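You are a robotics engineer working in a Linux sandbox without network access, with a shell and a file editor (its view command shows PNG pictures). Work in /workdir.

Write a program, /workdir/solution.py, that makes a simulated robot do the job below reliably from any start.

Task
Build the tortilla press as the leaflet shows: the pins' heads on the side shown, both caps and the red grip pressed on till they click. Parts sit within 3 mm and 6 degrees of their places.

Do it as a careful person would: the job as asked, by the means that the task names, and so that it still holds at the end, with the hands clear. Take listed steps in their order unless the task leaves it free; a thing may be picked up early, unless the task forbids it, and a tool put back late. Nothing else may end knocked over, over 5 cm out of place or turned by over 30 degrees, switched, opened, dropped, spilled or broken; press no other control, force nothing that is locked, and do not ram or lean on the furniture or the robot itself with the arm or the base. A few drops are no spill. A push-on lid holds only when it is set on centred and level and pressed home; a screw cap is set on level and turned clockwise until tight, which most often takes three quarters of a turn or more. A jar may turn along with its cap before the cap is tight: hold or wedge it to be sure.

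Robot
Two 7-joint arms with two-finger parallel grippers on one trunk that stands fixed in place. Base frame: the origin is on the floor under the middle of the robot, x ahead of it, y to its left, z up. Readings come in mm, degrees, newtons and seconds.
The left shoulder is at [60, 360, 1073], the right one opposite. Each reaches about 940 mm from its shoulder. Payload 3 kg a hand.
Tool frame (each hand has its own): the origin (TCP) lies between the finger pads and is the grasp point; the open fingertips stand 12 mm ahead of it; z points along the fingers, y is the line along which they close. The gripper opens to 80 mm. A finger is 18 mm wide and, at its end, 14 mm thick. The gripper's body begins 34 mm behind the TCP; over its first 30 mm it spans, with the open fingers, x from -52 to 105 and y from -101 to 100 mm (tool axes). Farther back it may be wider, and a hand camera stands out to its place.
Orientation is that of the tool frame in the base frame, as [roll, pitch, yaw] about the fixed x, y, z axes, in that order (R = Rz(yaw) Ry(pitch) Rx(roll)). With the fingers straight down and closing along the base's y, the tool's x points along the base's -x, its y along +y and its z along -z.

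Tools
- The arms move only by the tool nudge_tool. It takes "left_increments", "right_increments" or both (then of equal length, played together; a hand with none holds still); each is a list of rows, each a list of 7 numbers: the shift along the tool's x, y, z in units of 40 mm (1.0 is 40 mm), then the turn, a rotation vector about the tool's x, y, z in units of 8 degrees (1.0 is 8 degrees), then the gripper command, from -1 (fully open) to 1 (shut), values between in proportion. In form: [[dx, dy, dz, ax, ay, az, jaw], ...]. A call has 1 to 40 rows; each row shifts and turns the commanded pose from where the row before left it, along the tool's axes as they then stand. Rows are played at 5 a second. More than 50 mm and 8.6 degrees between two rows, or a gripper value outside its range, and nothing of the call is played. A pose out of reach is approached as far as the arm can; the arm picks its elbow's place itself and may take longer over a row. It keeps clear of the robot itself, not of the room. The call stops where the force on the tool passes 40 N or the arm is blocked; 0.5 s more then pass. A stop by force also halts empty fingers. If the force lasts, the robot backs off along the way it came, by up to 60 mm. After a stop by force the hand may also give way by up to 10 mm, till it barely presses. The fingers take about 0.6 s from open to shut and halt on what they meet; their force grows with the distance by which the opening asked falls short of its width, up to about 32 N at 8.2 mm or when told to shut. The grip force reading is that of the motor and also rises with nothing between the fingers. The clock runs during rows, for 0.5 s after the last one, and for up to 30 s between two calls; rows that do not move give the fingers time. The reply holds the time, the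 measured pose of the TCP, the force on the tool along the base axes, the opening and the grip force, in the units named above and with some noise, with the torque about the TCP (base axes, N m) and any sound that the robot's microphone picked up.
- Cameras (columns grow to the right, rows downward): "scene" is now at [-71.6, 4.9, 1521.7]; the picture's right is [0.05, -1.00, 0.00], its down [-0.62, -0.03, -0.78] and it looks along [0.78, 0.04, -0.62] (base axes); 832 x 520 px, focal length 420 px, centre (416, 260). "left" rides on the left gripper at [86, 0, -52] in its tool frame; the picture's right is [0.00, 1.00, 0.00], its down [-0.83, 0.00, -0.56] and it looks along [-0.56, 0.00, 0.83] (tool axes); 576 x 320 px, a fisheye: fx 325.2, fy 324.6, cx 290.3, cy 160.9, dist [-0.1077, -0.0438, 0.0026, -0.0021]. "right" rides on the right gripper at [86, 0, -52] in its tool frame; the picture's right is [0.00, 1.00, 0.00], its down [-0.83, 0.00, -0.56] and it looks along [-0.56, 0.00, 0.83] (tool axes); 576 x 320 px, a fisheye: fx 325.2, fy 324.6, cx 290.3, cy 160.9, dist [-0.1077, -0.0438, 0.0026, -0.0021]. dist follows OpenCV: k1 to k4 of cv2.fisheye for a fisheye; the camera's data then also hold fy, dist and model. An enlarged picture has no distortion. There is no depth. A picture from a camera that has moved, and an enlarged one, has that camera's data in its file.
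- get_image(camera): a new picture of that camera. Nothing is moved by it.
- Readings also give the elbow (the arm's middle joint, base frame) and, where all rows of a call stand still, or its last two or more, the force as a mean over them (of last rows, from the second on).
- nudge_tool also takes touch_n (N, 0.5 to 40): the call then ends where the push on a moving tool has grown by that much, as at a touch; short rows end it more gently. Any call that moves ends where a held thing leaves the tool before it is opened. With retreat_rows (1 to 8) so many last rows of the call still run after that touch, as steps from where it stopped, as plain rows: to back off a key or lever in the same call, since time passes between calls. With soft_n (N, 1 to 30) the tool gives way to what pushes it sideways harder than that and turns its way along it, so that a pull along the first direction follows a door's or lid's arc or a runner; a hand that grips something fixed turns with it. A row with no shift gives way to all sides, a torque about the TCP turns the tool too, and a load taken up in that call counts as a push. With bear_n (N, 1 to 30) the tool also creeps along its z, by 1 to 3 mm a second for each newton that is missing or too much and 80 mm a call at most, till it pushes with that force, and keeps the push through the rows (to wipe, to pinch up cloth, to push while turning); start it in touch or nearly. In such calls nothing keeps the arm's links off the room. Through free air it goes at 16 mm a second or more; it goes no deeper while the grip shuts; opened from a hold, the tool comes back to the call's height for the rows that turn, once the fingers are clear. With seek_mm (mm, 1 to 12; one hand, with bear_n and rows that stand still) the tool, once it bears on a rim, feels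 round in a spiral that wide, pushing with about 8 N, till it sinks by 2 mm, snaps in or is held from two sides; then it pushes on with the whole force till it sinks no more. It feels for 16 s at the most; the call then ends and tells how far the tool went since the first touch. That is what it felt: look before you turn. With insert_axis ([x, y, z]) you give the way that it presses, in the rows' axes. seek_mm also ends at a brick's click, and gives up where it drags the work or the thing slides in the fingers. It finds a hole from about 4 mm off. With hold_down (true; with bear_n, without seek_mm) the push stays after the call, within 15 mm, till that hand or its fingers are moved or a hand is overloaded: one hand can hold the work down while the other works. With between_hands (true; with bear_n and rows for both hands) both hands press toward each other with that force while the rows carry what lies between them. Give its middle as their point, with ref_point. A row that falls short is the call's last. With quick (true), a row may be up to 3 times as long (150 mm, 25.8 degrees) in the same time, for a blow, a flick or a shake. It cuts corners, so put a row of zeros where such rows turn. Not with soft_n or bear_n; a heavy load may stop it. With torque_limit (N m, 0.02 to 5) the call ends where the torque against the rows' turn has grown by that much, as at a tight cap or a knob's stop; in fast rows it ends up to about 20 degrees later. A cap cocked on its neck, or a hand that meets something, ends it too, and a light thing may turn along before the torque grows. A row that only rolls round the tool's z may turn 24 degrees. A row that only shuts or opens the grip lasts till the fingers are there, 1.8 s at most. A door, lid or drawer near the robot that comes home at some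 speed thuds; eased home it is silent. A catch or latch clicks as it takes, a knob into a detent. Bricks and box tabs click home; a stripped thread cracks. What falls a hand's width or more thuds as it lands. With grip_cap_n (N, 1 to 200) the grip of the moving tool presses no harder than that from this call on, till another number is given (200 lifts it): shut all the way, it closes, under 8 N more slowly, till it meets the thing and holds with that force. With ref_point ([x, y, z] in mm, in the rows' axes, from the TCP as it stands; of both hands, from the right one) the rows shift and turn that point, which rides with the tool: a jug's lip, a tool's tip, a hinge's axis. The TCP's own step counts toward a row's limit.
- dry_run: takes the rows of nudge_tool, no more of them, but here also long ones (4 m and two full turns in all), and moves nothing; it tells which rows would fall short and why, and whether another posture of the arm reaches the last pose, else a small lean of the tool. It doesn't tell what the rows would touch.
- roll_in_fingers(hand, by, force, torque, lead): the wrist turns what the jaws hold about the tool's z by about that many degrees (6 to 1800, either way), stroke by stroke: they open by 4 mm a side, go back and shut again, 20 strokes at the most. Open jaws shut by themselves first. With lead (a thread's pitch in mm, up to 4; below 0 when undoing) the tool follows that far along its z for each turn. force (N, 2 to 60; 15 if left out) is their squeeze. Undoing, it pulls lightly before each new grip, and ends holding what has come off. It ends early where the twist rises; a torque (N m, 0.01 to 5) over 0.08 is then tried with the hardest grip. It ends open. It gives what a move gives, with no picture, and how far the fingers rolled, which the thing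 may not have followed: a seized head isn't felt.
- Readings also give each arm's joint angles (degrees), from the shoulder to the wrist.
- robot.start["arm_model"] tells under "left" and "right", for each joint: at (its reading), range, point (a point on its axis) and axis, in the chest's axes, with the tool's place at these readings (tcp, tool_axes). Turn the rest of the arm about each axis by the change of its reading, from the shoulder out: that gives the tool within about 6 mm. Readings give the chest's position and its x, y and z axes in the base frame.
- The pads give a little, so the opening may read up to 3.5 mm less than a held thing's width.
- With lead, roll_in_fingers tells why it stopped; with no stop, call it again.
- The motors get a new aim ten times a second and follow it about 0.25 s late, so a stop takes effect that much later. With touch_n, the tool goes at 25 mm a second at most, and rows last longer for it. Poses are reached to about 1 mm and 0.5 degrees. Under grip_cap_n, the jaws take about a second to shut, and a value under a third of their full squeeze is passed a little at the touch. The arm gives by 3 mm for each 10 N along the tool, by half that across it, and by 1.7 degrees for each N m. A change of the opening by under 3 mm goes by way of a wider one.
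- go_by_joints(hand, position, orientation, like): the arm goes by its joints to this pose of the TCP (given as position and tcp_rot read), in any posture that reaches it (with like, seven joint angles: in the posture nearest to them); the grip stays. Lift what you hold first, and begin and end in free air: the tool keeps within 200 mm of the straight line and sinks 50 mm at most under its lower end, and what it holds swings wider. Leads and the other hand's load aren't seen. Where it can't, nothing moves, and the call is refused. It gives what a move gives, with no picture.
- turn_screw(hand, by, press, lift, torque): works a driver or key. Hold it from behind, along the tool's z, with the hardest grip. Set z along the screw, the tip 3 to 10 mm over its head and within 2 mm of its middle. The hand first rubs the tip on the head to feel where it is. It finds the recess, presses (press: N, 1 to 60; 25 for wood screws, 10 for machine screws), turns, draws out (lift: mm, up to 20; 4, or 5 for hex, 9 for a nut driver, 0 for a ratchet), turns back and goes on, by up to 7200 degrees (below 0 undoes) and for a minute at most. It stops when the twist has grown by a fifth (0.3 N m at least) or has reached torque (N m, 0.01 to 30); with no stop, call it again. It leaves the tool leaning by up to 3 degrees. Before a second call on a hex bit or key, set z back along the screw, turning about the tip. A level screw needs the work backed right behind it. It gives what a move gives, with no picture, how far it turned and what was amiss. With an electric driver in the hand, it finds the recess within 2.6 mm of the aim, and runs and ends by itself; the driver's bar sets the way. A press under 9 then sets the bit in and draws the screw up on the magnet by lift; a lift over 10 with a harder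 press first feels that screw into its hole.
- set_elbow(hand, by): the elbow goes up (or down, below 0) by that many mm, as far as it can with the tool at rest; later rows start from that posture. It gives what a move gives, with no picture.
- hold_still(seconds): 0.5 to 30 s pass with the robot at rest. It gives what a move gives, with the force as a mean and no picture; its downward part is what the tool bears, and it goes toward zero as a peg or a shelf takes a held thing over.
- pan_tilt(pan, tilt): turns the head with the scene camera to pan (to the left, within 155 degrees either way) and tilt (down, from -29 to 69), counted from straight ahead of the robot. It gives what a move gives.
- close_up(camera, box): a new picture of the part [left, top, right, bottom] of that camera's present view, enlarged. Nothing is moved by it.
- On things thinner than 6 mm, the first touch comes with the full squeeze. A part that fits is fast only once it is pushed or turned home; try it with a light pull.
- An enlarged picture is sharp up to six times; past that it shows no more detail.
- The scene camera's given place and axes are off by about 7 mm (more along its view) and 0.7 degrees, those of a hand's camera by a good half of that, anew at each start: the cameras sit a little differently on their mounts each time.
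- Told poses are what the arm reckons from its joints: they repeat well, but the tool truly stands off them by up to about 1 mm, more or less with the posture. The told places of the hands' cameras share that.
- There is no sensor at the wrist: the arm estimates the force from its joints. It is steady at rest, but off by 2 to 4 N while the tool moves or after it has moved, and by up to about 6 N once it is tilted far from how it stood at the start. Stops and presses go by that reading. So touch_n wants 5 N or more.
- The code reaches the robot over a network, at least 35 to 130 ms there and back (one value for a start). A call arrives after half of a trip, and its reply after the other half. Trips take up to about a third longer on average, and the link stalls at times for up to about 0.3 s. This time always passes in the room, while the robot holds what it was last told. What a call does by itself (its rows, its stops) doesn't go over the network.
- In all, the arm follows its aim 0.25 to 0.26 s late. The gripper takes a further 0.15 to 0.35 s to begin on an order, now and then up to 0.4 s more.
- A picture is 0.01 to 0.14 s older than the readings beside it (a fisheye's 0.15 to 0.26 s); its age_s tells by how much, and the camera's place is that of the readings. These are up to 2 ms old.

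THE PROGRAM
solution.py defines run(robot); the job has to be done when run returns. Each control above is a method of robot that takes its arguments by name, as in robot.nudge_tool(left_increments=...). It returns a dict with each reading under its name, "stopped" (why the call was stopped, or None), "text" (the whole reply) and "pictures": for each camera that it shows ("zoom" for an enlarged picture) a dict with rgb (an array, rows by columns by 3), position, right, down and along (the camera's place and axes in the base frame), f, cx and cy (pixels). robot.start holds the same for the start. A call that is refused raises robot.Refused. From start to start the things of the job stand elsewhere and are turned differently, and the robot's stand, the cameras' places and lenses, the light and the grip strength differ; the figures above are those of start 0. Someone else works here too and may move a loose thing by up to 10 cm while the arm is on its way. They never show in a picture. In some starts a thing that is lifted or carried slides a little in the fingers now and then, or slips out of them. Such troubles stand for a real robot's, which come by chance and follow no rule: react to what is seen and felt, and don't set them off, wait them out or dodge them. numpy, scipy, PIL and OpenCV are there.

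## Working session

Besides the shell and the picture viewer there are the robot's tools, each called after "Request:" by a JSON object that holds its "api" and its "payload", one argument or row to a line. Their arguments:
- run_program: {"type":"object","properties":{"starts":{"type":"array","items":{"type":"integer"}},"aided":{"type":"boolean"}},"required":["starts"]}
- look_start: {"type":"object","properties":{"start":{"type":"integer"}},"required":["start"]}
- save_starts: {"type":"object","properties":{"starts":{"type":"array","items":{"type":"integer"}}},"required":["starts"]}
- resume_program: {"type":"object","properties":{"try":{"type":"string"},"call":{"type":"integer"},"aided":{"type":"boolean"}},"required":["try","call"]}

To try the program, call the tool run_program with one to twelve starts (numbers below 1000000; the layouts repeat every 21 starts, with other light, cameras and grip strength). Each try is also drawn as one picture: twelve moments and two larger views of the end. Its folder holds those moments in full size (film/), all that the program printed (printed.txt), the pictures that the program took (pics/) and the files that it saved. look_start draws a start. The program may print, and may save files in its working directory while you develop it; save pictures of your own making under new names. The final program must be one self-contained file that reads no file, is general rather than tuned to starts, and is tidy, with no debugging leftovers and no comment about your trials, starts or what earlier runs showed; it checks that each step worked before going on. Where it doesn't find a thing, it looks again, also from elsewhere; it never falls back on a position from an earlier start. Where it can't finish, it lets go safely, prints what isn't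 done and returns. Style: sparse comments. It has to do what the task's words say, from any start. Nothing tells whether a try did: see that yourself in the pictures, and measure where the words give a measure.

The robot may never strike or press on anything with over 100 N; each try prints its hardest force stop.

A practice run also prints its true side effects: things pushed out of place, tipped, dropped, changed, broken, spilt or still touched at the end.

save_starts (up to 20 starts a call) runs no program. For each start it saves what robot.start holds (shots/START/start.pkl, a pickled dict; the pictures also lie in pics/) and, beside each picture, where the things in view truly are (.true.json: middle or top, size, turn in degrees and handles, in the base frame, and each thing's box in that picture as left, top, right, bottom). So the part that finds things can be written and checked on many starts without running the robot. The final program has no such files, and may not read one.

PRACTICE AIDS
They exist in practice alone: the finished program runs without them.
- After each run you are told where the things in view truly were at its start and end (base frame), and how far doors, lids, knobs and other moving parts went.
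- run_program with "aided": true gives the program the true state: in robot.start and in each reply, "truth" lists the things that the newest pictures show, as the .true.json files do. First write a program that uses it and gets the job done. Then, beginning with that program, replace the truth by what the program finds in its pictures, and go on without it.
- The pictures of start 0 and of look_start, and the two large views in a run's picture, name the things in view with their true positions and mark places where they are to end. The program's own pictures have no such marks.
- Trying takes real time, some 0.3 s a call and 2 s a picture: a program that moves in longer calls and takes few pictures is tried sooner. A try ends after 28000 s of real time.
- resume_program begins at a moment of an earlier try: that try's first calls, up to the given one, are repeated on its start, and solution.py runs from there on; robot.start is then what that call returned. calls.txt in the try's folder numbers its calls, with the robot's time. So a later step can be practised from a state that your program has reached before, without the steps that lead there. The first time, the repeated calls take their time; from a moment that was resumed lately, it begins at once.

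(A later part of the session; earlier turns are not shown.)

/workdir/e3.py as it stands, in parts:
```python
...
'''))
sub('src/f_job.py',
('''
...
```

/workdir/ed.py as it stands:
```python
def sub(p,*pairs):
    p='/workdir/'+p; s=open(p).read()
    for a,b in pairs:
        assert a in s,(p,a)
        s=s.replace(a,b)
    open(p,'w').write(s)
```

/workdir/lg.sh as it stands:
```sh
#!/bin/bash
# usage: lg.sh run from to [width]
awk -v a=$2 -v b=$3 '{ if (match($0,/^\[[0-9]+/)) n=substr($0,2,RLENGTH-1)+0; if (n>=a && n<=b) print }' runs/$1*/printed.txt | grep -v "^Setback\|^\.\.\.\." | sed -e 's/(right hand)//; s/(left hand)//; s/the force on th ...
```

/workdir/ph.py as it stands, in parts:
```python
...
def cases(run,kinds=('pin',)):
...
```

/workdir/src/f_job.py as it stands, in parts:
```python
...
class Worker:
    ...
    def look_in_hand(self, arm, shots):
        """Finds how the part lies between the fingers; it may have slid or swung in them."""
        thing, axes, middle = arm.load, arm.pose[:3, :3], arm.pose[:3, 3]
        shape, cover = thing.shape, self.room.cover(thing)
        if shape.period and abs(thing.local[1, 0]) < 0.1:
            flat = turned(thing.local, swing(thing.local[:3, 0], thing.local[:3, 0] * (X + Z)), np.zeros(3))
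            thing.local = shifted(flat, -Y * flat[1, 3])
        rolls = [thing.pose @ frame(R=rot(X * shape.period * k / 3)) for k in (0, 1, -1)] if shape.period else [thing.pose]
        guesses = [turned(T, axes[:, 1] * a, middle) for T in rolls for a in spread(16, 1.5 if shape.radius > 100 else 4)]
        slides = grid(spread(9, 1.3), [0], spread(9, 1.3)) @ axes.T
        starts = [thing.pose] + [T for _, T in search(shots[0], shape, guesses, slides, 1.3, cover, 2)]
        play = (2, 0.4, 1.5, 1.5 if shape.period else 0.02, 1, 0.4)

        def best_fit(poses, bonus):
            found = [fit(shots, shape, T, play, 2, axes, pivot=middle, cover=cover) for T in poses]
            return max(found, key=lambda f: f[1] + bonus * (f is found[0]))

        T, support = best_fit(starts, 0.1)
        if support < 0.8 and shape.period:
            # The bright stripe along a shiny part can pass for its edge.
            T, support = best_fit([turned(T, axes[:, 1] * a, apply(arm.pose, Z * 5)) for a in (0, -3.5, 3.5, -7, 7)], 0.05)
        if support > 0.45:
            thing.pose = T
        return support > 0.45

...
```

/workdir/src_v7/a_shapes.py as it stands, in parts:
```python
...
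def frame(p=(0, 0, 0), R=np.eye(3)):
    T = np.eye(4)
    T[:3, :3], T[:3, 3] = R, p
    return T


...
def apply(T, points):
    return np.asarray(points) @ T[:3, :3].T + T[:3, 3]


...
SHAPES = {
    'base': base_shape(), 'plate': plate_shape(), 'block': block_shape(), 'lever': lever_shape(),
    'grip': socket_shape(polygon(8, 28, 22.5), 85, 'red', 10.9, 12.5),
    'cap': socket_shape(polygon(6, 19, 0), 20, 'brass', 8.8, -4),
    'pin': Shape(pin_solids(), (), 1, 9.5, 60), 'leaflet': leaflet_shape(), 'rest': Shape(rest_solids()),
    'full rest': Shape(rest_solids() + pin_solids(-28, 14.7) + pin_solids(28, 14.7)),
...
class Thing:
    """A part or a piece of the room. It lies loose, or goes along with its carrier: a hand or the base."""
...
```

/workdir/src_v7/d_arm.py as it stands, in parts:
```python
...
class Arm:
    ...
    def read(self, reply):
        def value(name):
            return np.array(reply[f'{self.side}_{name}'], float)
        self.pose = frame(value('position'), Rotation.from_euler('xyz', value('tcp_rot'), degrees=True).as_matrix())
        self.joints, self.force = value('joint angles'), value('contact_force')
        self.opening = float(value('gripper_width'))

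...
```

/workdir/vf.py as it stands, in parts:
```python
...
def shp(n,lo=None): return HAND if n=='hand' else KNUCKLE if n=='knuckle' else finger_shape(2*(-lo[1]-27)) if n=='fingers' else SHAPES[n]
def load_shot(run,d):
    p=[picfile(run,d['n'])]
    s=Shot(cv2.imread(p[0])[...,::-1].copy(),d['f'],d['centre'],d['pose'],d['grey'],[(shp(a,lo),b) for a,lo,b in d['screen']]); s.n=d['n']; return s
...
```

```bash
cd /workdir && cp -r src src_v8 && grep -n "STEP\|SETBACK\|press$" runs/034_start67*/printed.txt | cut -c1-140; grep -n "STEP\|SETBACK\|press$" runs/034_start73*/printed.txt | cut -c1-140
```

```text
21:[12 12s] STEP plate cpu 9
73:[68 120s] STEP low pin cpu 14
123:[109 201s] STEP low cap cpu 17
155:[147 292s] press
184:[165 317s] STEP block cpu 23
237:[200 373s] STEP lever cpu 25
263:[227 426s] STEP high pin cpu 28
289:[249 472s] STEP high cap cpu 29
320:[284 553s] press
444:[366 634s] SETBACK the high cap did not click
454:[372 657s] SETBACK the left hand did not get to its place (stopped in row 40 (left hand): the held thing left the tool; the commanded po
495:[386 694s] STEP high cap cpu 48
508:[388 699s] SETBACK there is no way to bring the cap to its place
547:[397 721s] STEP high cap cpu 65
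560:[399 726s] SETBACK there is no way to bring the cap to its place
600:[409 752s] STEP high cap cpu 83
613:[411 757s] SETBACK there is no way to bring the cap to its place
652:[420 781s] STEP high cap cpu 102
665:[422 786s] SETBACK there is no way to bring the cap to its place
704:[431 810s] STEP high cap cpu 121
717:[433 815s] SETBACK there is no way to bring the cap to its place
756:[442 839s] STEP high cap cpu 139
769:[444 844s] SETBACK there is no way to bring the cap to its place
808:[453 870s] STEP high cap cpu 159
821:[455 875s] SETBACK there is no way to bring the cap to its place
860:[464 899s] STEP high cap cpu 178
873:[466 904s] SETBACK there is no way to bring the cap to its place
21:[12 12s] STEP plate cpu 12
61:[57 110s] STEP low pin cpu 16
110:[94 186s] STEP low cap cpu 19
139:[122 250s] SETBACK the left hand did not get to its place (stopped in row 19 (left hand): the held thing left the tool; the commanded po
142:[122 250s] SETBACK the cap has slipped out of the hand
169:[134 271s] STEP low cap cpu 29
217:[183 393s] press
264:[231 435s] SETBACK the low cap did not click
304:[252 486s] STEP low cap cpu 56
330:[284 556s] press
346:[299 579s] STEP block cpu 58
363:[305 590s] SETBACK the right hand did not get to its place (stopped in row 8 (right hand): the force on the tool passed its limit at 46 
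394:[314 602s] STEP block cpu 66
411:[320 611s] SETBACK the right hand did not get to its place (stopped in row 7 (right hand): the force on the tool passed its limit at 40 
442:[329 623s] STEP block cpu 73
459:[335 632s] SETBACK the right hand did not get to its place (stopped in row 8 (right hand): the force on the tool passed its limit at 46 
490:[344 644s] STEP block cpu 79
507:[350 653s] SETBACK the right hand did not get to its place (stopped in row 8 (right hand): the force on the tool passed its limit at 51 
538:[359 664s] STEP block cpu 85
555:[365 672s] SETBACK the right hand did not get to its place (stopped in row 8 (right hand): the force on the tool passed its limit at 40 
586:[374 684s] STEP block cpu 91
603:[380 693s] SETBACK the right hand did not get to its place (stopped in row 8 (right hand): the force on the tool passed its limit at 40 
634:[389 704s] STEP block cpu 98
651:[395 714s] SETBACK the right hand did not get to its place (stopped in row 8 (right hand): the force on the tool passed its limit at 40 
682:[404 725s] STEP block cpu 105
699:[410 735s] SETBACK the right hand did not get to its place (stopped in row 8 (right hand): the force on the tool passed its limit at 46 
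730:[419 747s] STEP block cpu 112
747:[425 756s] SETBACK the right hand did not get to its place (stopped in row 8 (right hand): the force on the tool passed its limit at 40 
```

```bash
cd /workdir && ./lg.sh 034_start67 276 332 190
```

```text
[276 534s] back_pin right high pin
[278 538s] fit refit base [278] 0.81 moved [-0.2 -0.1 -0.4] [0. 0. 0.1]
[283 548s] nudge 15 t8 r [ 801.8 27.4 1014.6] F[-1. -1.8 -0.7] w0.0 
[284 553s] nudge 25 t6 r [ 803.1 40.5 1012.7] F[ 0.1 -5.8 -1.4] w0.0 
[284 553s] press
[284 553s] slide_in left high cap -3 -5.5
[285 555s] sight left high cap
[286 555s] fit refit base [286] 0.74 moved [ 1.1 2.5 -0.4] [-0. 0. 0.]
[287 555s] fit sight base [287] 0.84 moved [ 2.8 -1.6 -0.2] [ 0.1 0.1 -0.1]
[288 555s] fit best_fit cap [288, 286, 287] 0.66 moved [-0.1 0. -0.1] [-0.1 0.1 0.1]
[288 555s] fit best_fit cap [288, 286, 287] 0.55 moved [ 3.8 0. -2.9] [0.2 3.2 0.1]
[288 555s] fit best_fit cap [288, 286, 287] 0.66 moved [-0.1 0. -0.1] [-0.1 0.1 0.1]
[288 555s] fit best_fit cap [288, 286, 287] 0.65 moved [ 0. -0. -0.] [ 0. -0. 0.]
[288 555s] fit best_fit cap [288, 286, 287] 0.72 moved [ 1.5 0. -1.7] [0.4 1. 0.3]
[288 555s] fit best_fit cap [288, 286, 287] 0.77 moved [ 1.2 -0. -1.1] [-0.2 0. -0.1]
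[288 555s] fit best_fit cap [288, 286, 287] 0.66 moved [ 1.8 -0. -2.2] [ 1.1 1.2 -0.1]
[288 555s] fit best_fit cap [288, 286, 287] 0.77 moved [ 1.4 0. -1.3] [ 0. -2.9 0. ]
[288 555s] in base [-23.8 -1.4 1.2] r[8.2 3.6 0.2] err [0.6 2.3 1.6] yaw -0 tilt 90 | base err [-0.3 3.4 0.2] yaw -0 tilt 0
[291 559s] sight left high cap
[292 559s] fit refit base [292] 0.71 moved [ 0.5 -0.4 -0.1] [-0. 0. 0.]
[293 559s] fit sight base [293] 0.85 moved [ 2.4 -1.4 -0.2] [ 0.1 0.1 -0. ]
[294 559s] fit best_fit cap [294, 292, 293] 0.73 moved [ 0.6 0.1 -0.2] [ 0.4 -1.4 0.3]
[294 559s] fit best_fit cap [294, 292, 293] 0.64 moved [ 2.8 0. -2. ] [ 0.3 -0.3 0.1]
[294 559s] fit best_fit cap [294, 292, 293] 0.36 moved [ 2.1 -0. -1.5] [-0. 0.4 0. ]
[294 559s] fit best_fit cap [294, 292, 293] 0.70 moved [-0.2 0. 0.1] [-0.1 -0.1 0.3]
[294 559s] fit best_fit cap [294, 292, 293] 0.70 moved [-0.4 -0. 0.3] [-0.2 2.1 -0.1]
[294 559s] fit best_fit cap [294, 292, 293] 0.72 moved [-0.4 -0. 0.1] [ 0. -1.9 -0.2]
[294 559s] fit best_fit cap [294, 292, 293] 0.67 moved [-0.3 -0.1 -0.4] [0.6 2. 0.1]
[294 559s] fit best_fit cap [294, 292, 293] 0.65 moved [ 0.6 -0. -0.7] [ 0.3 -2.2 -0.1]
[294 559s] in base [-18.6 -0.4 0.5] r[ 8.1 -1.1 -0.8] err [-0.3 2.6 1.8] yaw 22 tilt 93 | base err [0.2 3. 0.1] yaw -0 tilt 0
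[295 562s] sight left high cap
[296 562s] fit refit base [296] 0.73 moved [-0.1 0.2 -0.2] [-0. 0. 0.1]
[297 562s] fit sight base [297] 0.83 moved [ 2.6 -1.6 -0.2] [ 0.1 0.1 -0. ]
[298 562s] fit best_fit cap [298, 296, 297] 0.73 moved [-0.4 0.1 0.2] [-0. -0.1 0.5]
[298 562s] fit best_fit cap [298, 296, 297] 0.64 moved [ 2.3 0. -2. ] [0.2 1.3 0.1]
[298 562s] fit best_fit cap [298, 296, 297] 0.71 moved [ 1.4 0. -1.8] [-0.1 -1.1 0.1]
[298 562s] fit best_fit cap [298, 296, 297] 0.75 moved [ 0.1 0. -0.1] [0.1 0. 0.2]
[298 562s] fit best_fit cap [298, 296, 297] 0.65 moved [-1.3 -0.1 0.9] [ 0. 1.7 -0.3]
[298 562s] fit best_fit cap [298, 296, 297] 0.76 moved [ 0.2 -0.1 -0.3] [ 0.2 -1.6 -0.3]
[298 562s] fit best_fit cap [298, 296, 297] 0.69 moved [ 0.2 -0.1 -1. ] [0.6 2.4 0.2]
[298 562s] fit best_fit cap [298, 296, 297] 0.74 moved [ 0.8 0. -0.9] [ 0.1 -2.5 -0. ]
[298 562s] in base [-17.8 0.2 0.1] r[ 8.4 -0.2 -0. ] err [0.2 2.1 2.2] yaw 15 tilt 92 | base err [ 0.1 3.3 -0.1] yaw -0 tilt 0
[299 565s] nudge 12 t8 l [ 810.9 163.8 1008.9] F[-1.2 3.7 1.4] w21.1 stopped in row 9 : TOUCHch
[301 567s] sight left high cap
[302 567s] fit refit base [302] 0.74 moved [ 0. 0.2 -0.1] [-0. -0. 0.]
[303 567s] fit sight base [303] 0.84 moved [ 2.8 -1.7 -0.2] [0.1 0.1 0. ]
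[304 567s] fit best_fit cap [304, 302, 303] 0.65 moved [-0.8 0. 0.5] [-0.1 -0.5 0.1]
[304 567s] fit best_fit cap [304, 302, 303] 0.67 moved [ 4.1 0. -2.9] [-0. 2.1 0.1]
[304 567s] fit best_fit cap [304, 302, 303] 0.43 moved [-1.6 0.1 2.1] [-0. 1.3 -0. ]
[304 567s] fit best_fit cap [304, 302, 303] 0.66 moved [-0.1 -0. 0. ] [-0. -0. -0.]
[304 567s] fit best_fit cap [304, 302, 303] 0.67 moved [-0.5 -0. 0.5] [0. 2.1 0. ]
[304 567s] fit best_fit cap [304, 302, 303] 0.74 moved [ 0.8 -0. -0.7] [-0.2 -1.3 -0.1]
[304 567s] fit best_fit cap [304, 302, 303] 0.66 moved [ 1.3 -0. -1.7] [-0.5 1.3 0.1]
[304 567s] fit best_fit cap [304, 302, 303] 0.71 moved [ 1.5 0. -1.4] [-0.2 -2.1 -0.1]
[304 567s] in base [-25.7 -0.3 0.5] r[8.7 1.5 0.9] err [-0. 2.3 2.5] yaw 16 tilt 92 | base err [ 0.1 3.4 -0.2] yaw -0 tilt 0
[305 570s] sight left high cap
[306 570s] fit refit base [306] 0.73 moved [ 0.5 -0.5 -0.3] [-0. 0. 0.]
[307 570s] fit sight base [307] 0.84 moved [ 2.3 -1.7 -0.2] [0.1 0.1 0. ]
[308 570s] fit best_fit cap [308, 306, 307] 0.73 moved [ 0. -0. 0.] [ 0.1 -0.1 -0. ]
[308 570s] fit best_fit cap [308, 306, 307] 0.56 moved [ 2.2 0. -1.3] [0.6 1.3 0.1]
[308 570s] fit best_fit cap [308, 306, 307] 0.43 moved [ 0.3 0.2 -1.7] [ 0. -0.8 -0. ]
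[308 570s] fit best_fit cap [308, 306, 307] 0.73 moved [-0. -0. 0.] [-0. -0. -0.]
[308 570s] fit best_fit cap [308, 306, 307] 0.73 moved [ 0.2 -0. 0.2] [0. 0.8 0. ]
[308 570s] fit best_fit cap [308, 306, 307] 0.72 moved [ 0.3 -0. -0.2] [-0.3 -3. -0.1]
[308 570s] fit best_fit cap [308, 306, 307] 0.72 moved [ 0.1 0.1 -0.4] [-0.1 2.1 0.2]
[308 570s] fit best_fit cap [308, 306, 307] 0.60 moved [ 1.6 0.1 -1.4] [ 0.1 -2.1 0.1]
[308 570s] in base [-18.8 -0. 0.2] r[ 8.8 -0. 0.1] err [0.4 1.9 1.9] yaw 23 tilt 93 | base err [ 0.6 3. -0.5] yaw -0 tilt 0
[312 577s] nudge 12 t8 l [ 811.1 161. 1009.4] F[0.9 1.7 0.8] w21.1 stopped in row 12 : TOUCHc
[314 580s] sight left high cap
[315 580s] fit refit base [315] 0.77 moved [ 0.1 0.6 -0.3] [-0. 0. 0.]
[316 580s] fit sight base [316] 0.83 moved [ 2.9 -1.9 -0.2] [0.1 0.1 0.1]
[317 580s] fit best_fit cap [317, 315, 316] 0.67 moved [ 0.1 0. -0.1] [-0.1 -0.1 -0.1]
[317 580s] fit best_fit cap [317, 315, 316] 0.49 moved [ 3.8 0. -2.8] [0.4 1.2 0.1]
[317 580s] fit best_fit cap [317, 315, 316] 0.68 moved [ 1.3 0. -1.4] [-0.1 -0.1 -0.1]
[317 580s] fit best_fit cap [317, 315, 316] 0.67 moved [ 0. -0. -0.] [-0. 0. -0.]
[317 580s] fit best_fit cap [317, 315, 316] 0.65 moved [ 0.3 -0. 0.1] [0. 0.7 0. ]
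[317 580s] fit best_fit cap [317, 315, 316] 0.69 moved [ 0.4 -0. -0.3] [-0.2 -2.6 -0.2]
[317 580s] fit best_fit cap [317, 315, 316] 0.67 moved [ 0.3 0.2 -0.5] [-0. 2. 0.1]
[317 580s] fit best_fit cap [317, 315, 316] 0.64 moved [ 1.9 0. -1.6] [ 0.1 -1.6 0.1]
[317 580s] in base [-25.9 -0.1 0.8] r[ 8.9 -0.4 -0.2] err [0.7 2.7 2.1] yaw 26 tilt 94 | base err [ 0.6 3.6 -0.8] yaw -0 tilt 0
[324 590s] nudge 12 t8 l [ 811.1 159.3 1010. ] F[ 0.3 5. -0.1] w21.1 
[326 593s] sight left high cap
[327 593s] fit refit base [327] 0.75 moved [ 0.3 -0.6 0.1] [ 0. -0. -0.]
[328 593s] fit sight base [328] 0.84 moved [ 2.3 -1.7 -0.2] [0.1 0.1 0. ]
[329 593s] fit best_fit cap [329, 327, 328] 0.73 moved [-0.2 -0. 0.2] [-0. -0. -0.1]
[329 593s] fit best_fit cap [329, 327, 328] 0.51 moved [ 3.5 0. -2.6] [0.5 1.3 0.1]
[329 593s] fit best_fit cap [329, 327, 328] 0.70 moved [ 0.5 -0. -0.6] [ 0.3 -2.1 0. ]
[329 593s] fit best_fit cap [329, 327, 328] 0.73 moved [-0. -0. 0.] [-0. 0. -0.]
[329 593s] fit best_fit cap [329, 327, 328] 0.73 moved [-0.7 0. 0.6] [0.2 1.2 0.2]
[329 593s] fit best_fit cap [329, 327, 328] 0.73 moved [ 0.1 0. -0.1] [-0.1 -3.3 -0.1]
[329 593s] fit best_fit cap [329, 327, 328] 0.73 moved [-0.4 0. 0.2] [ 0.2 2.5 -0. ]
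[329 593s] fit best_fit cap [329, 327, 328] 0.68 moved [ 1.5 0. -1.3] [ 0.1 -2.4 0.1]
[329 593s] in base [-26.5 0.5 0.1] r[ 8.8 -0.2 0.1] err [0.6 2.6 2.5] yaw 25 tilt 94 | base err [ 0.9 3. -0.7] yaw -0 tilt 0
```

```bash
cd /workdir && ./lg.sh 034_start73 176 215 190; echo ......; ./lg.sh 034_start73 296 322 190 | grep -v "^\[[0-9]* [0-9]*s\] \(leaflet\|rest\|match\)"
```

```text
[176 369s] holds cap w 20.8 [-3. -0. 4.2] joints [ 12.7 36. 35.7 92.4 -23.8 59.2 -35.3]
[177 377s] back_pin right low pin
[179 380s] fit refit base [179] 0.75 moved [-0.1 2.7 0.3] [-0. -0. 0.]
[182 388s] nudge 15 t8 r [536. -17.8 983.9] F[ 1.7 0.1 -1.5] w0.0 
[183 393s] nudge 24 t6 r [537. -7.6 984.3] F[ 1.5 0.4 -0.6] w0.0 stopped in row 21 : TOUCH
[183 393s] press
[183 393s] slide_in left low cap -3 -5.5
[184 394s] sight left low cap
[185 394s] fit refit base [185] 0.64 moved [-1.4 -1.6 -1.6] [ 0. -0. -0.7]
[186 394s] fit sight base [186] 0.79 moved [ 0.6 -1.3 0.1] [-0.1 -0.4 -0.5]
[187 394s] fit best_fit cap [187, 185, 186] 0.87 moved [-0.1 0.1 -0.6] [5.4 0.3 0.5]
[187 394s] fit best_fit cap [187, 185, 186] 0.65 moved [ 0.9 0.1 -1.2] [ 2.8 0.3 -0.1]
[187 394s] fit best_fit cap [187, 185, 186] 0.51 moved [-2.7 -0. 2.1] [0.2 0.7 0.1]
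[187 394s] in base [-25.6 0.4 2.6] r[1.8 0.2 0.3] err [-0.1 -0.3 1.2] yaw -4 tilt 90 | base err [-1. 0.3 0.1] yaw -1 tilt 0
[190 398s] sight left low cap
[191 398s] fit refit base [191] 0.64 moved [ 0.2 0.1 -0.3] [ 0. -0. -0.2]
[192 398s] fit sight base [192] 0.79 moved [ 0.7 -1.3 0.1] [-0.1 -0.4 -0.8]
[193 398s] fit best_fit cap [193, 191, 192] 0.88 moved [-0. 0.1 0.1] [0.1 0. 0.4]
[193 398s] fit best_fit cap [193, 191, 192] 0.66 moved [ 1.8 0.2 -1. ] [-1.3 -0.1 0.1]
[193 398s] fit best_fit cap [193, 191, 192] 0.50 moved [-1.4 -0.4 0. ] [ 2. -0.2 0.1]
[193 398s] in base [-17.2 -0.2 0.9] r[1.6 0.2 0. ] err [-0.8 -0.1 0.2] yaw -4 tilt 90 | base err [-0.8 0.3 -0.1] yaw -1 tilt 0
[197 404s] nudge 12 t8 l [541.6 114.1 978.8] F[1.1 1.1 0.3] w20.5 stopped in row 11 : TOUCHc
[199 407s] sight left low cap
[200 407s] fit refit base [200] 0.66 moved [-0.1 0.2 0.2] [ 0. -0.1 -0. ]
[201 407s] fit sight base [201] 0.80 moved [ 1. -1.3 0.2] [-0.2 -0.4 -0.8]
[202 407s] fit best_fit cap [202, 200, 201] 0.87 moved [-0. 0.1 0. ] [ 0.1 -0. 0.4]
[202 407s] fit best_fit cap [202, 200, 201] 0.70 moved [ 3.3 0. -2.9] [0.9 0.6 0.2]
[202 407s] fit best_fit cap [202, 200, 201] 0.40 moved [-2.6 -0. 1.2] [-0.7 0.7 0. ]
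[202 407s] in base [-25.7 1. 0.6] r[1.3 0. 0.4] err [-0.3 -0.5 0.9] yaw 1 tilt 90 | base err [-1. 0.5 0. ] yaw -1 tilt 0
[205 413s] nudge 12 t8 l [541.2 112.4 978.9] F[-1.4 4. 3.4] w20.5 
[206 415s] nudge 15 t7 l [541.4 111.1 978.6] F[-1.2 0.9 1.3] w20.5 stopped in row 8 : TOUCHch
[209 417s] nudge 1 l [541.3 111.4 978.8] F[1.8 7.7 1.7] w20.5 r [537.7 -11.9 984.3] F[ 0.3 -4.1 -0.6] w0.0 
[210 418s] nudge 1 l [541.2 111.3 979.3] F[1. 8.2 1.6] w20.5 r [537.9 -11.9 984.1] F[-0.1 -5.1 -1.2] w0.0 
[211 419s] nudge 1 l [541.3 111.3 978.9] F[ 0.6 10.1 1.7] w20.5 r [537.9 -11.9 984.2] F[-1.1 -7.5 -0.1] w0.0 
[212 420s] nudge 1 l [541.3 111.3 978.9] F[ 0.8 10.2 1.6] w20.5 r [537.9 -11.9 984.2] F[-1.1 -7.3 -0.3] w0.0 
[213 420s] nudge 1 l [541.6 111.1 978.4] F[ 0.5 11.7 2.3] w20.5 r [537.9 -11.9 984.2] F[-1.5 -9.8 -0.3] w0.0 
[214 421s] nudge 1 l [541.4 110.4 978.5] F[ 0.4 13.3 2. ] w20.5 r [538. -11.8 983.9] F[ -1.3 -12.1 -1.3] w0.0 
[215 422s] nudge 1 l [541.8 110.5 978.8] F[ 0.6 12.5 1.7] w20.5 r [537.9 -11.6 983.8] F[ -1.1 -11.5 -1.5] w0.0 
......
[296 574s] let_go left base 70
[299 579s] fit refit base [299] 0.76 moved [-0.2 0.5 -0.2] [ 0. 0. -0.1]
[299 579s] measure cap low cap
[299 579s] fit refit cap [299] 0.87 moved [-0.2 -0.1 -0. ] [ 0.3 -0. -0.2]
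[299 579s] error low cap True [0.1 0. 0.3] 0.3735283428633869 err [-0.3 -0.5 1. ] yaw -0 tilt 90 | base err [-0.7 -2.1 1.7] yaw -1 tilt 0
[299 579s] STEP block cpu 58
[299 579s] review
[299 579s] locate base
[300 583s] inspect left base 25 0.7
[303 583s] -> [646.5 58.3 915.2] -0.5 err [ 0.4 -1.5 1.4] yaw -0 tilt 0
[303 583s] measure plate plate
[303 583s] fit refit plate [301] 0.93 moved [ 2.2 -0.1 -0. ] [-0.2 -0.2 0. ]
[303 583s] error plate True [-1. -0.9 -0. ] 0.6654675187369246 err [-2.4 -1.2 -0.2] yaw -0 tilt 0 | base err [ 0.4 -1.5 1.4] yaw -0 tilt 0
[303 583s] measure pin low pin
[303 583s] fit refit pin [301] 0.85 moved [-0.2 0.5 -0. ] [0.4 0.3 0.3]
[303 583s] error low pin True [ 0.3 -0.7 0.1] 1.7229454155742725 err [ 0.5 -0.3 0.8] yaw 0 tilt 90 | base err [ 0.4 -1.5 1.4] yaw -0 tilt 0
[303 583s] measure cap low cap
[303 583s] fit refit cap [301] 0.73 moved [-2.4 -0.4 -0.1] [ 0.1 13.6 0.5]
[303 583s] error low cap True [-2.3 -0.4 0.2] 0.7254856880017718 err [-1.7 -0.3 0.4] yaw 0 tilt 90 | base err [ 0.4 -1.5 1.4] yaw -0 tilt 0
[303 583s] look_about block
[305 590s] nudge 16 r [ 463.4 -426.4 1222.6] F[-0.5 5. 0. ] w79.9 stopped in row 8 : the force on the tool passed its limit 
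[305 590s] SETBACK the right hand did not get to its place (stopped in row 8 : the force on the tool passed its limit at 46 N (the readings are from after the stop); the commanded pose is no
[305 590s] DRIFT right [ 0.1 -27.8 -7.1 124.2 -4.2 82.7 -36.4] planned [-32.9 7.6 -0. 98. -0. 74.4 -32.9] gap 368
[305 590s] free_hands
[306 592s] overview
[310 592s] top 915.0 front 502.0 right -798.0
[310 592s] base [646.5 58.3 915.2] -0 err [ 0.4 -1.5 1.4] yaw -0 tilt 0
[310 592s] plate [627.6 57.7 947.8] -1 err [-2.4 -1.2 -0.2] yaw -0 tilt 0
[310 592s] block LOST
[310 592s] lever [ 736.4 -134.2 926. ] -1 err [-1.6 -1.2 0. ] yaw -0 tilt 90
[310 592s] grip [ 635.2 -215.8 929. ] 11 err [-2.8 -0.8 0. ] yaw -24 tilt 90
[310 592s] cap LOST
[310 592s] cap [535.3 102.7 977.4] -90 err [-1.7 -0.3 0.4] yaw 0 tilt 90
[310 592s] pin [537.5 56.1 977.8] 90 err [ 0.5 -0.3 0.8] yaw 0 tilt 90
[310 592s] pin [ 732.6 -288.6 929.6] 52 err [-2.6 -2.9 -0.4] yaw -31 tilt 90
[310 592s] review
[310 592s] locate base
[311 602s] inspect left base 25 0.7
[314 602s] -> [646.5 58.2 915.3] -0.5 err [ 0.4 -1.7 1.5] yaw -0 tilt 0
[314 602s] measure plate plate
[314 602s] fit refit plate [312] 0.91 moved [ 2.2 -0.1 0. ] [-0.2 -0.3 -0.2]
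[314 602s] error plate True [-1. -0.5 -0. ] 0.5898089414709039 err [-2.4 -1.1 -0.2] yaw -0 tilt 0 | base err [ 0.4 -1.7 1.5] yaw -0 tilt 0
[314 602s] measure pin low pin
[314 602s] fit refit pin [312] 0.84 moved [-0.2 0.3 0. ] [0.2 0.1 0.1]
[314 602s] error low pin True [ 0.1 -0.4 0.1] 1.905510847908049 err [ 0.4 -0.2 0.9] yaw 0 tilt 90 | base err [ 0.4 -1.7 1.5] yaw -0 tilt 0
[314 602s] measure cap low cap
[314 602s] fit refit cap [312] 0.87 moved [ 2.3 0.3 -0. ] [ -0.5 -10.3 0.1]
[314 602s] error low cap True [-0.1 -0. 0.2] 0.5935463440279488 err [ 0.6 -0.2 0.6] yaw 0 tilt 90 | base err [ 0.4 -1.7 1.5] yaw -0 tilt 0
[314 602s] STEP block cpu 66
[314 602s] review
[314 602s] locate base
[315 604s] inspect left base 25 0.7
[318 604s] -> [646.6 58.2 915.4] -0.6 err [ 0.4 -1.7 1.6] yaw -1 tilt 0
[318 604s] measure plate plate
[318 604s] fit refit plate [316] 0.92 moved [ 2.3 -0.2 0.2] [-0.2 -0.2 -0. ]
[318 604s] error plate True [-1. -0.8 -0. ] 0.594400872328555 err [-2.4 -1.2 -0. ] yaw -0 tilt 0 | base err [ 0.4 -1.7 1.6] yaw -1 tilt 0
[318 604s] measure pin low pin
[318 604s] fit refit pin [316] 0.90 moved [-0.1 0.8 0. ] [0.2 0.6 0.3]
[318 604s] error low pin True [ 0. -0.8 0.1] 2.1904885471570057 err [ 0.3 -0.4 0.8] yaw 0 tilt 90 | base err [ 0.4 -1.7 1.6] yaw -1 tilt 0
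[318 604s] measure cap low cap
[318 604s] fit refit cap [316] 0.68 moved [-2.3 -0.3 -0.1] [ 0.1 10.3 0.2]
[318 604s] error low cap True [-2.3 -0.3 -0.1] 0.7617251536390119 err [-1.6 -0.2 0.3] yaw 0 tilt 90 | base err [ 0.4 -1.7 1.6] yaw -1 tilt 0
[318 604s] look_about block
[320 611s] nudge 16 r [ 461.8 -425.5 1224.7] F[-0.7 5.5 1. ] w79.9 stopped in row 7 : the force on the tool passed its limit 
[320 611s] SETBACK the right hand did not get to its place (stopped in row 7 : the force on the tool passed its limit at 40 N (the readings are from after the stop); the commanded pose is no
[320 611s] DRIFT right [ 0.9 -27.3 -8.2 123.1 -3.1 84.4 -38.1] planned [-32.9 7.6 -0. 98. -0. 74.4 -32.9] gap 364
[320 611s] free_hands
[321 613s] overview
```

```bash
cd /workdir && cat ph3.py; cat zs.py; ls runs | tail -40 | tr '\n' ' '
```

```text
exec(open('ph.py').read().split("if __name__=='__main__'")[0])
from types import SimpleNamespace as NS
def redo(c):
    f=c['first']; shots=[load_shot(c['run'],d) for d in f['shots']]; cov=[(shp(a),b) for a,b in f['cover']]
    arm=NS(pose=frame(f['pivot'],f['axes'])); t=Thing(f['kind']); t.carrier=arm; t.pose=f['T']; arm.load=t
    W=NS(room=NS(cover=lambda th:(lambda T:cov)))
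    ok=Worker.look_in_hand(W,arm,shots)
    return ok,t.pose
kinds=sys.argv[1].split(',')
for run in sorted(sum((glob.glob(f'runs/{p}*') for p in sys.argv[2].split(',')),[])):
    out=[]
    for c in cases(run,kinds):
        try: ok,T=redo(c)
        except KeyError: continue
        sh=SHAPES[c['first']['kind']]
        a,b=norm(apply(c['old'],sh.centre)-c['true']),norm(apply(T,sh.centre)-c['true'])
        d=norm(apply(T,sh.corners[[0,-1]]*[1,0,0])-apply(c['old'],sh.corners[[0,-1]]*[1,0,0]),axis=1).max()
        out.append(f"{c['n']}{c['first']['kind'][0]}:{a:.1f}>{b:.1f}{'' if ok else '!'}" if d>0.7 or not ok else '=')
    print(run[5:],' '.join(out),flush=True)
import re,glob,numpy as np
np.set_printoptions(precision=2,suppress=True)
D={}
for run in sorted(glob.glob('runs/029*')+glob.glob('runs/032*')+glob.glob('runs/034*')):
    top=None; last={}
    for l in open(run+'/printed.txt'):
        m=re.match(r'\[\d+ \d+s\]\s+top (\S+)',l)
        if m and top is None: top=float(m.group(1))
        m=re.match(r'\[(\d+) \d+s\] sight (\w+) (.*)',l)
        if m: seat=m.group(3)
        m=re.match(r'\[(\d+) \d+s\]\s+in base \[(.*?)\] r\[(.*?)\] err \[(.*?)\] yaw (\S+) tilt (\S+) \| base err \[(.*?)\]',l)
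        if m: last[seat]=(np.array(m.group(4).split(),float),np.array(m.group(7).split(),float),top)
    for s,v in last.items(): D.setdefault(s,[]).append(v)
for s,V in D.items():
    p=np.array([v[0] for v in V]); b=np.array([v[1] for v in V])-[0,0,1.2]; t=np.array([v[2] for v in V])-915
    ok=(abs(p).max(1)<4)&(abs(b).max(1)<5); p,b,t=p[ok],b[ok],t[ok]
    f=lambda e:f'{e.mean():.2f}±{e.std():.2f}'
    print(f'{s:9s} n{len(p)} part z',f(p[:,2]),'base z',f(b[:,2]),'rel',f(p[:,2]-b[:,2]),'vs top',f(p[:,2]-t),'half',f(p[:,2]-b[:,2]/2),'| x part',f(p[:,0]),'rel',f(p[:,0]-b[:,0]),'| y part',f(p[:,1]),'rel',f(p[:,1]-b[:,1]))
029_start50 029_start51 029_start52 029_start54 029_start55 029_start56 029_start57 030_start44 031_start42 031_start44 031_start48 031_start50 031_start51 031_start52 032_start45 032_start55 032_start58 032_start60 032_start61 032_start63 032_start64 032_start65 032_start66 032_start67 032_start68 032_start69 033_start45 034_start61 034_start66 034_start67 034_start69 034_start70 034_start71 034_start72 034_start73 034_start74 034_start75 034_start76 034_start77 035_start13 
```

```bash
cd /workdir && cat ph.py | head -50
```

```text
# collect in-hand sightings from recorded runs
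import re,sys,glob,pickle
sys.argv=sys.argv[:]
exec(open('vf.py').read().split("if __name__")[0])
def cases(run,kinds=('pin',)):
    F=fits(run); out=[]
    lines=open(run+'/printed.txt').read().split('\n')
    errs={}
    seat=None
    for l in lines:
        m=re.match(r'\[(\d+) \d+s\] sight (\w+) (.*)',l)
        if m: seat=m.group(3)
        m=re.match(r'\[(\d+) \d+s\]\s+in base \[(.*?)\] r\[(.*?)\] err \[(.*?)\] yaw (\S+) tilt (\S+) \| base err \[(.*?)\]',l)
        if m: errs[int(m.group(1))]=(seat,np.array(m.group(4).split(),float),float(m.group(6)),np.array(m.group(7).split(),float))
    groups={}
    for f in F:
        if f['kind'] in kinds and f['pivot'] is not None and f['sigmas'][0]==2 and f['sigmas'][1]==0.4:
            groups.setdefault(max(d['n'] for d in f['shots']),[]).append(f)
    for n,G in groups.items():
        if n in errs:
            k=3 if len(G)>3 and G[0]['kind'] in('pin','cap','grip') else len(G)
            if len(G) in (7,8): last=G[-5:]; ch=max(last,key=lambda f:f['support']+0.05*(f is last[0]))
            else: ch=max(G,key=lambda f:f['support']+0.1*(f is G[0]))
            shape=SHAPES[ch['kind']]
            out.append(dict(run=run,n=n,seat=errs[n][0],first=G[0],old=ch['U'],support=ch['support'],true=apply(ch['U'],shape.centre)-errs[n][1],tilt=errs[n][2],berr=errs[n][3]))
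    return out
if __name__=='__main__':
    for run in sorted(glob.glob('runs/029*')+glob.glob('runs/031*')+glob.glob('runs/032*')):
        try: C=cases(run)
        except Exception as e: print(run,e); continue
        print(run[5:],' '.join(f"{c['n']}:{c['support']:.2f}/{norm(apply(c['old'],SHAPES['pin'].centre)-c['true']):.1f}" for c in C))
```

```bash
cd /workdir && python3 - <<'E'
from ed import sub
sub('src/f_job.py',
("if support < 0.8 and shape.period:\n            # The bright stripe along a shiny part can pass for its edge.","if support < 0.8 and thing.kind == 'pin':\n            # The bright stripe along the shaft can pass for its edge."))
E
cat > ph4.py <<'E'
exec(open('ph.py').read().split("if __name__=='__main__'")[0])
from types import SimpleNamespace as NS
def redo(c,sel):
    f=c['first']; shots=[load_shot(c['run'],d) for d in f['shots']][sel]; cov=[(shp(a),b) for a,b in f['cover']]
    arm=NS(pose=frame(f['pivot'],f['axes'])); t=Thing(f['kind']); t.carrier=arm; t.pose=f['T']; arm.load=t
    W=NS(room=NS(cover=lambda th:(lambda T:cov)))
    ok=Worker.look_in_hand(W,arm,shots)
    return ok,t.pose
kinds=sys.argv[1].split(','); E={}
for run in sorted(sum((glob.glob(f'runs/{p}*') for p in sys.argv[2].split(',')),[])):
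    seen=set()
    try: C=cases(run,kinds)
    except Exception: continue
    for c in C:
        if c['seat'] in seen: continue
        seen.add(c['seat'])
        for name,sel in (('all',slice(0,3)),('two',slice(0,-1)),('one',slice(0,1))):
            try: ok,T=redo(c,sel)
            except (KeyError,IndexError): continue
            sh=SHAPES[c['first']['kind']]
            E.setdefault((c['seat'],name),[]).append(np.r_[apply(T,sh.centre)-c['true'],abs(np.degrees(np.arcsin(T[2,0])))-abs(c['tilt']-90),ok])
np.set_printoptions(precision=2,suppress=True)
for k,v in sorted(E.items()):
    v=np.array(v); print(k,len(v),'mean',v.mean(0),'sd',v.std(0)[:4],'max',abs(v-v.mean(0)).max(0)[:4])
E
timeout 550 python3 ph4.py cap,grip 029,032,034
```

```text
('grip', 'all') 32 mean [ 0.07 -0.07  0.72  0.11  1.  ] sd [0.41 0.38 0.56 0.25] max [0.96 0.77 1.08 0.82]
('grip', 'one') 32 mean [ 0.05 -0.08  0.74  0.13  1.  ] sd [0.42 0.38 0.54 0.27] max [0.97 0.78 1.16 0.79]
('grip', 'two') 32 mean [ 0.06 -0.08  0.73  0.11  1.  ] sd [0.42 0.38 0.55 0.25] max [0.99 0.78 1.17 0.75]
('high cap', 'all') 33 mean [-0.04  0.44  1.07  0.14  1.  ] sd [0.39 1.04 0.62 0.63] max [0.74 3.33 1.57 2.72]
('high cap', 'one') 33 mean [-0.07  0.24  0.96  0.02  1.  ] sd [0.39 0.62 0.44 0.58] max [0.77 1.35 1.07 2.67]
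('high cap', 'two') 33 mean [-0.06  0.    0.91  0.04  1.  ] sd [0.4  0.69 0.44 0.74] max [0.76 1.91 1.07 3.77]
('low cap', 'all') 35 mean [-0.05  0.05  0.98  0.12  1.  ] sd [0.34 0.61 0.49 0.4 ] max [0.88 1.75 1.12 1.17]
('low cap', 'one') 35 mean [-0.05  0.12  0.98 -0.06  1.  ] sd [0.35 0.66 0.55 0.71] max [0.97 1.9  1.41 2.9 ]
('low cap', 'two') 35 mean [-0.05  0.01  0.97  0.13  1.  ] sd [0.34 0.64 0.5  0.39] max [0.88 1.79 1.13 1.22]
```

```bash
cd /workdir && sed -e 's/if c\[.seat.\] in seen: continue/if c["seat"]!="high cap": continue/' ph4.py > ph5.py && timeout 500 python3 ph5.py cap 034_start67; timeout 500 python3 ph5.py cap 032_start67; python3 ph4.py pin,block,lever,plate 034
```

```text
('high cap', 'all') 8 mean [ 0.32  2.1   1.91 -2.34  1.  ] sd [0.33 0.53 0.49 1.28] max [0.66 0.89 1.21 2.38]
('high cap', 'one') 8 mean [ 0.31  1.87  1.81 -2.36  1.  ] sd [0.35 0.51 0.48 1.31] max [0.71 0.72 1.11 2.4 ]
('high cap', 'two') 8 mean [ 0.32  1.83  1.79 -2.36  1.  ] sd [0.35 0.49 0.47 1.31] max [0.72 0.67 1.1  2.38]
('high cap', 'all') 9 mean [ 0.    1.78  0.84 -0.3   1.  ] sd [0.49 3.09 2.24 6.07] max [ 1.14  8.33  6.23 16.48]
('high cap', 'one') 9 mean [ 0.22  0.15  0.33 -0.79  1.  ] sd [0.45 3.1  2.32 6.62] max [ 0.92  7.55  6.1  16.39]
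('high cap', 'two') 9 mean [ 0.3  -0.61  0.02 -0.29  1.  ] sd [0.53 3.97 2.49 6.27] max [ 0.91  7.56  6.16 15.6 ]
('block', 'all') 11 mean [ -0.19   0.29   0.71 -89.66   1.  ] sd [0.53 0.56 0.53 0.36] max [1.01 0.99 0.99 1.06]
('block', 'one') 11 mean [  0.04   0.24   0.9  -89.62   1.  ] sd [0.53 0.52 0.46 0.28] max [0.9  0.96 0.94 0.71]
('block', 'two') 11 mean [  0.06   0.24   0.92 -89.66   1.  ] sd [0.57 0.54 0.5  0.26] max [0.94 0.94 0.93 0.7 ]
('high pin', 'all') 11 mean [-0.11  0.34  0.35  0.15  1.  ] sd [0.57 0.7  0.67 0.25] max [1.21 1.26 1.35 0.61]
('high pin', 'one') 11 mean [-0.13 -0.37  0.67 -0.08  1.  ] sd [0.56 0.63 0.8  0.32] max [1.12 1.39 1.37 0.59]
('high pin', 'two') 11 mean [-0.13 -0.37  0.67 -0.08  1.  ] sd [0.56 0.63 0.8  0.32] max [1.12 1.39 1.37 0.59]
('lever', 'all') 11 mean [-0.13 -0.04  0.75  0.01  1.  ] sd [0.48 0.6  0.55 0.24] max [0.73 1.16 1.25 0.71]
('lever', 'one') 11 mean [-0.24 -0.03  0.72  0.03  1.  ] sd [0.6  0.61 0.59 0.27] max [0.97 1.17 1.17 0.82]
('lever', 'two') 11 mean [-0.2  -0.03  0.76  0.02  1.  ] sd [0.64 0.61 0.59 0.23] max [1.53 1.16 1.25 0.71]
('low pin', 'all') 12 mean [-0.15 -0.3   0.48  0.24  1.  ] sd [0.39 1.01 0.5  0.35] max [0.85 2.4  1.02 0.84]
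('low pin', 'one') 12 mean [ 0.15 -0.24 -0.16  0.91  1.  ] sd [1.12 1.01 3.08 3.03] max [ 3.44  3.07 10.09  9.96]
('low pin', 'two') 12 mean [ 0.16 -0.23 -0.17  0.91  1.  ] sd [1.11 1.01 3.08 3.03] max [ 3.43  3.06 10.08  9.96]
('plate', 'all') 12 mean [  0.06  -0.02   0.34 -89.65   1.  ] sd [0.53 0.59 0.57 0.46] max [0.86 1.28 1.06 1.12]
('plate', 'one') 12 mean [  0.03  -0.02   0.5  -89.64   1.  ] sd [0.58 0.58 0.72 0.48] max [0.85 1.25 1.13 1.28]
('plate', 'two') 12 mean [  0.03  -0.01   0.28 -89.63   1.  ] sd [0.53 0.59 0.59 0.46] max [0.83 1.26 1.13 1.15]
```

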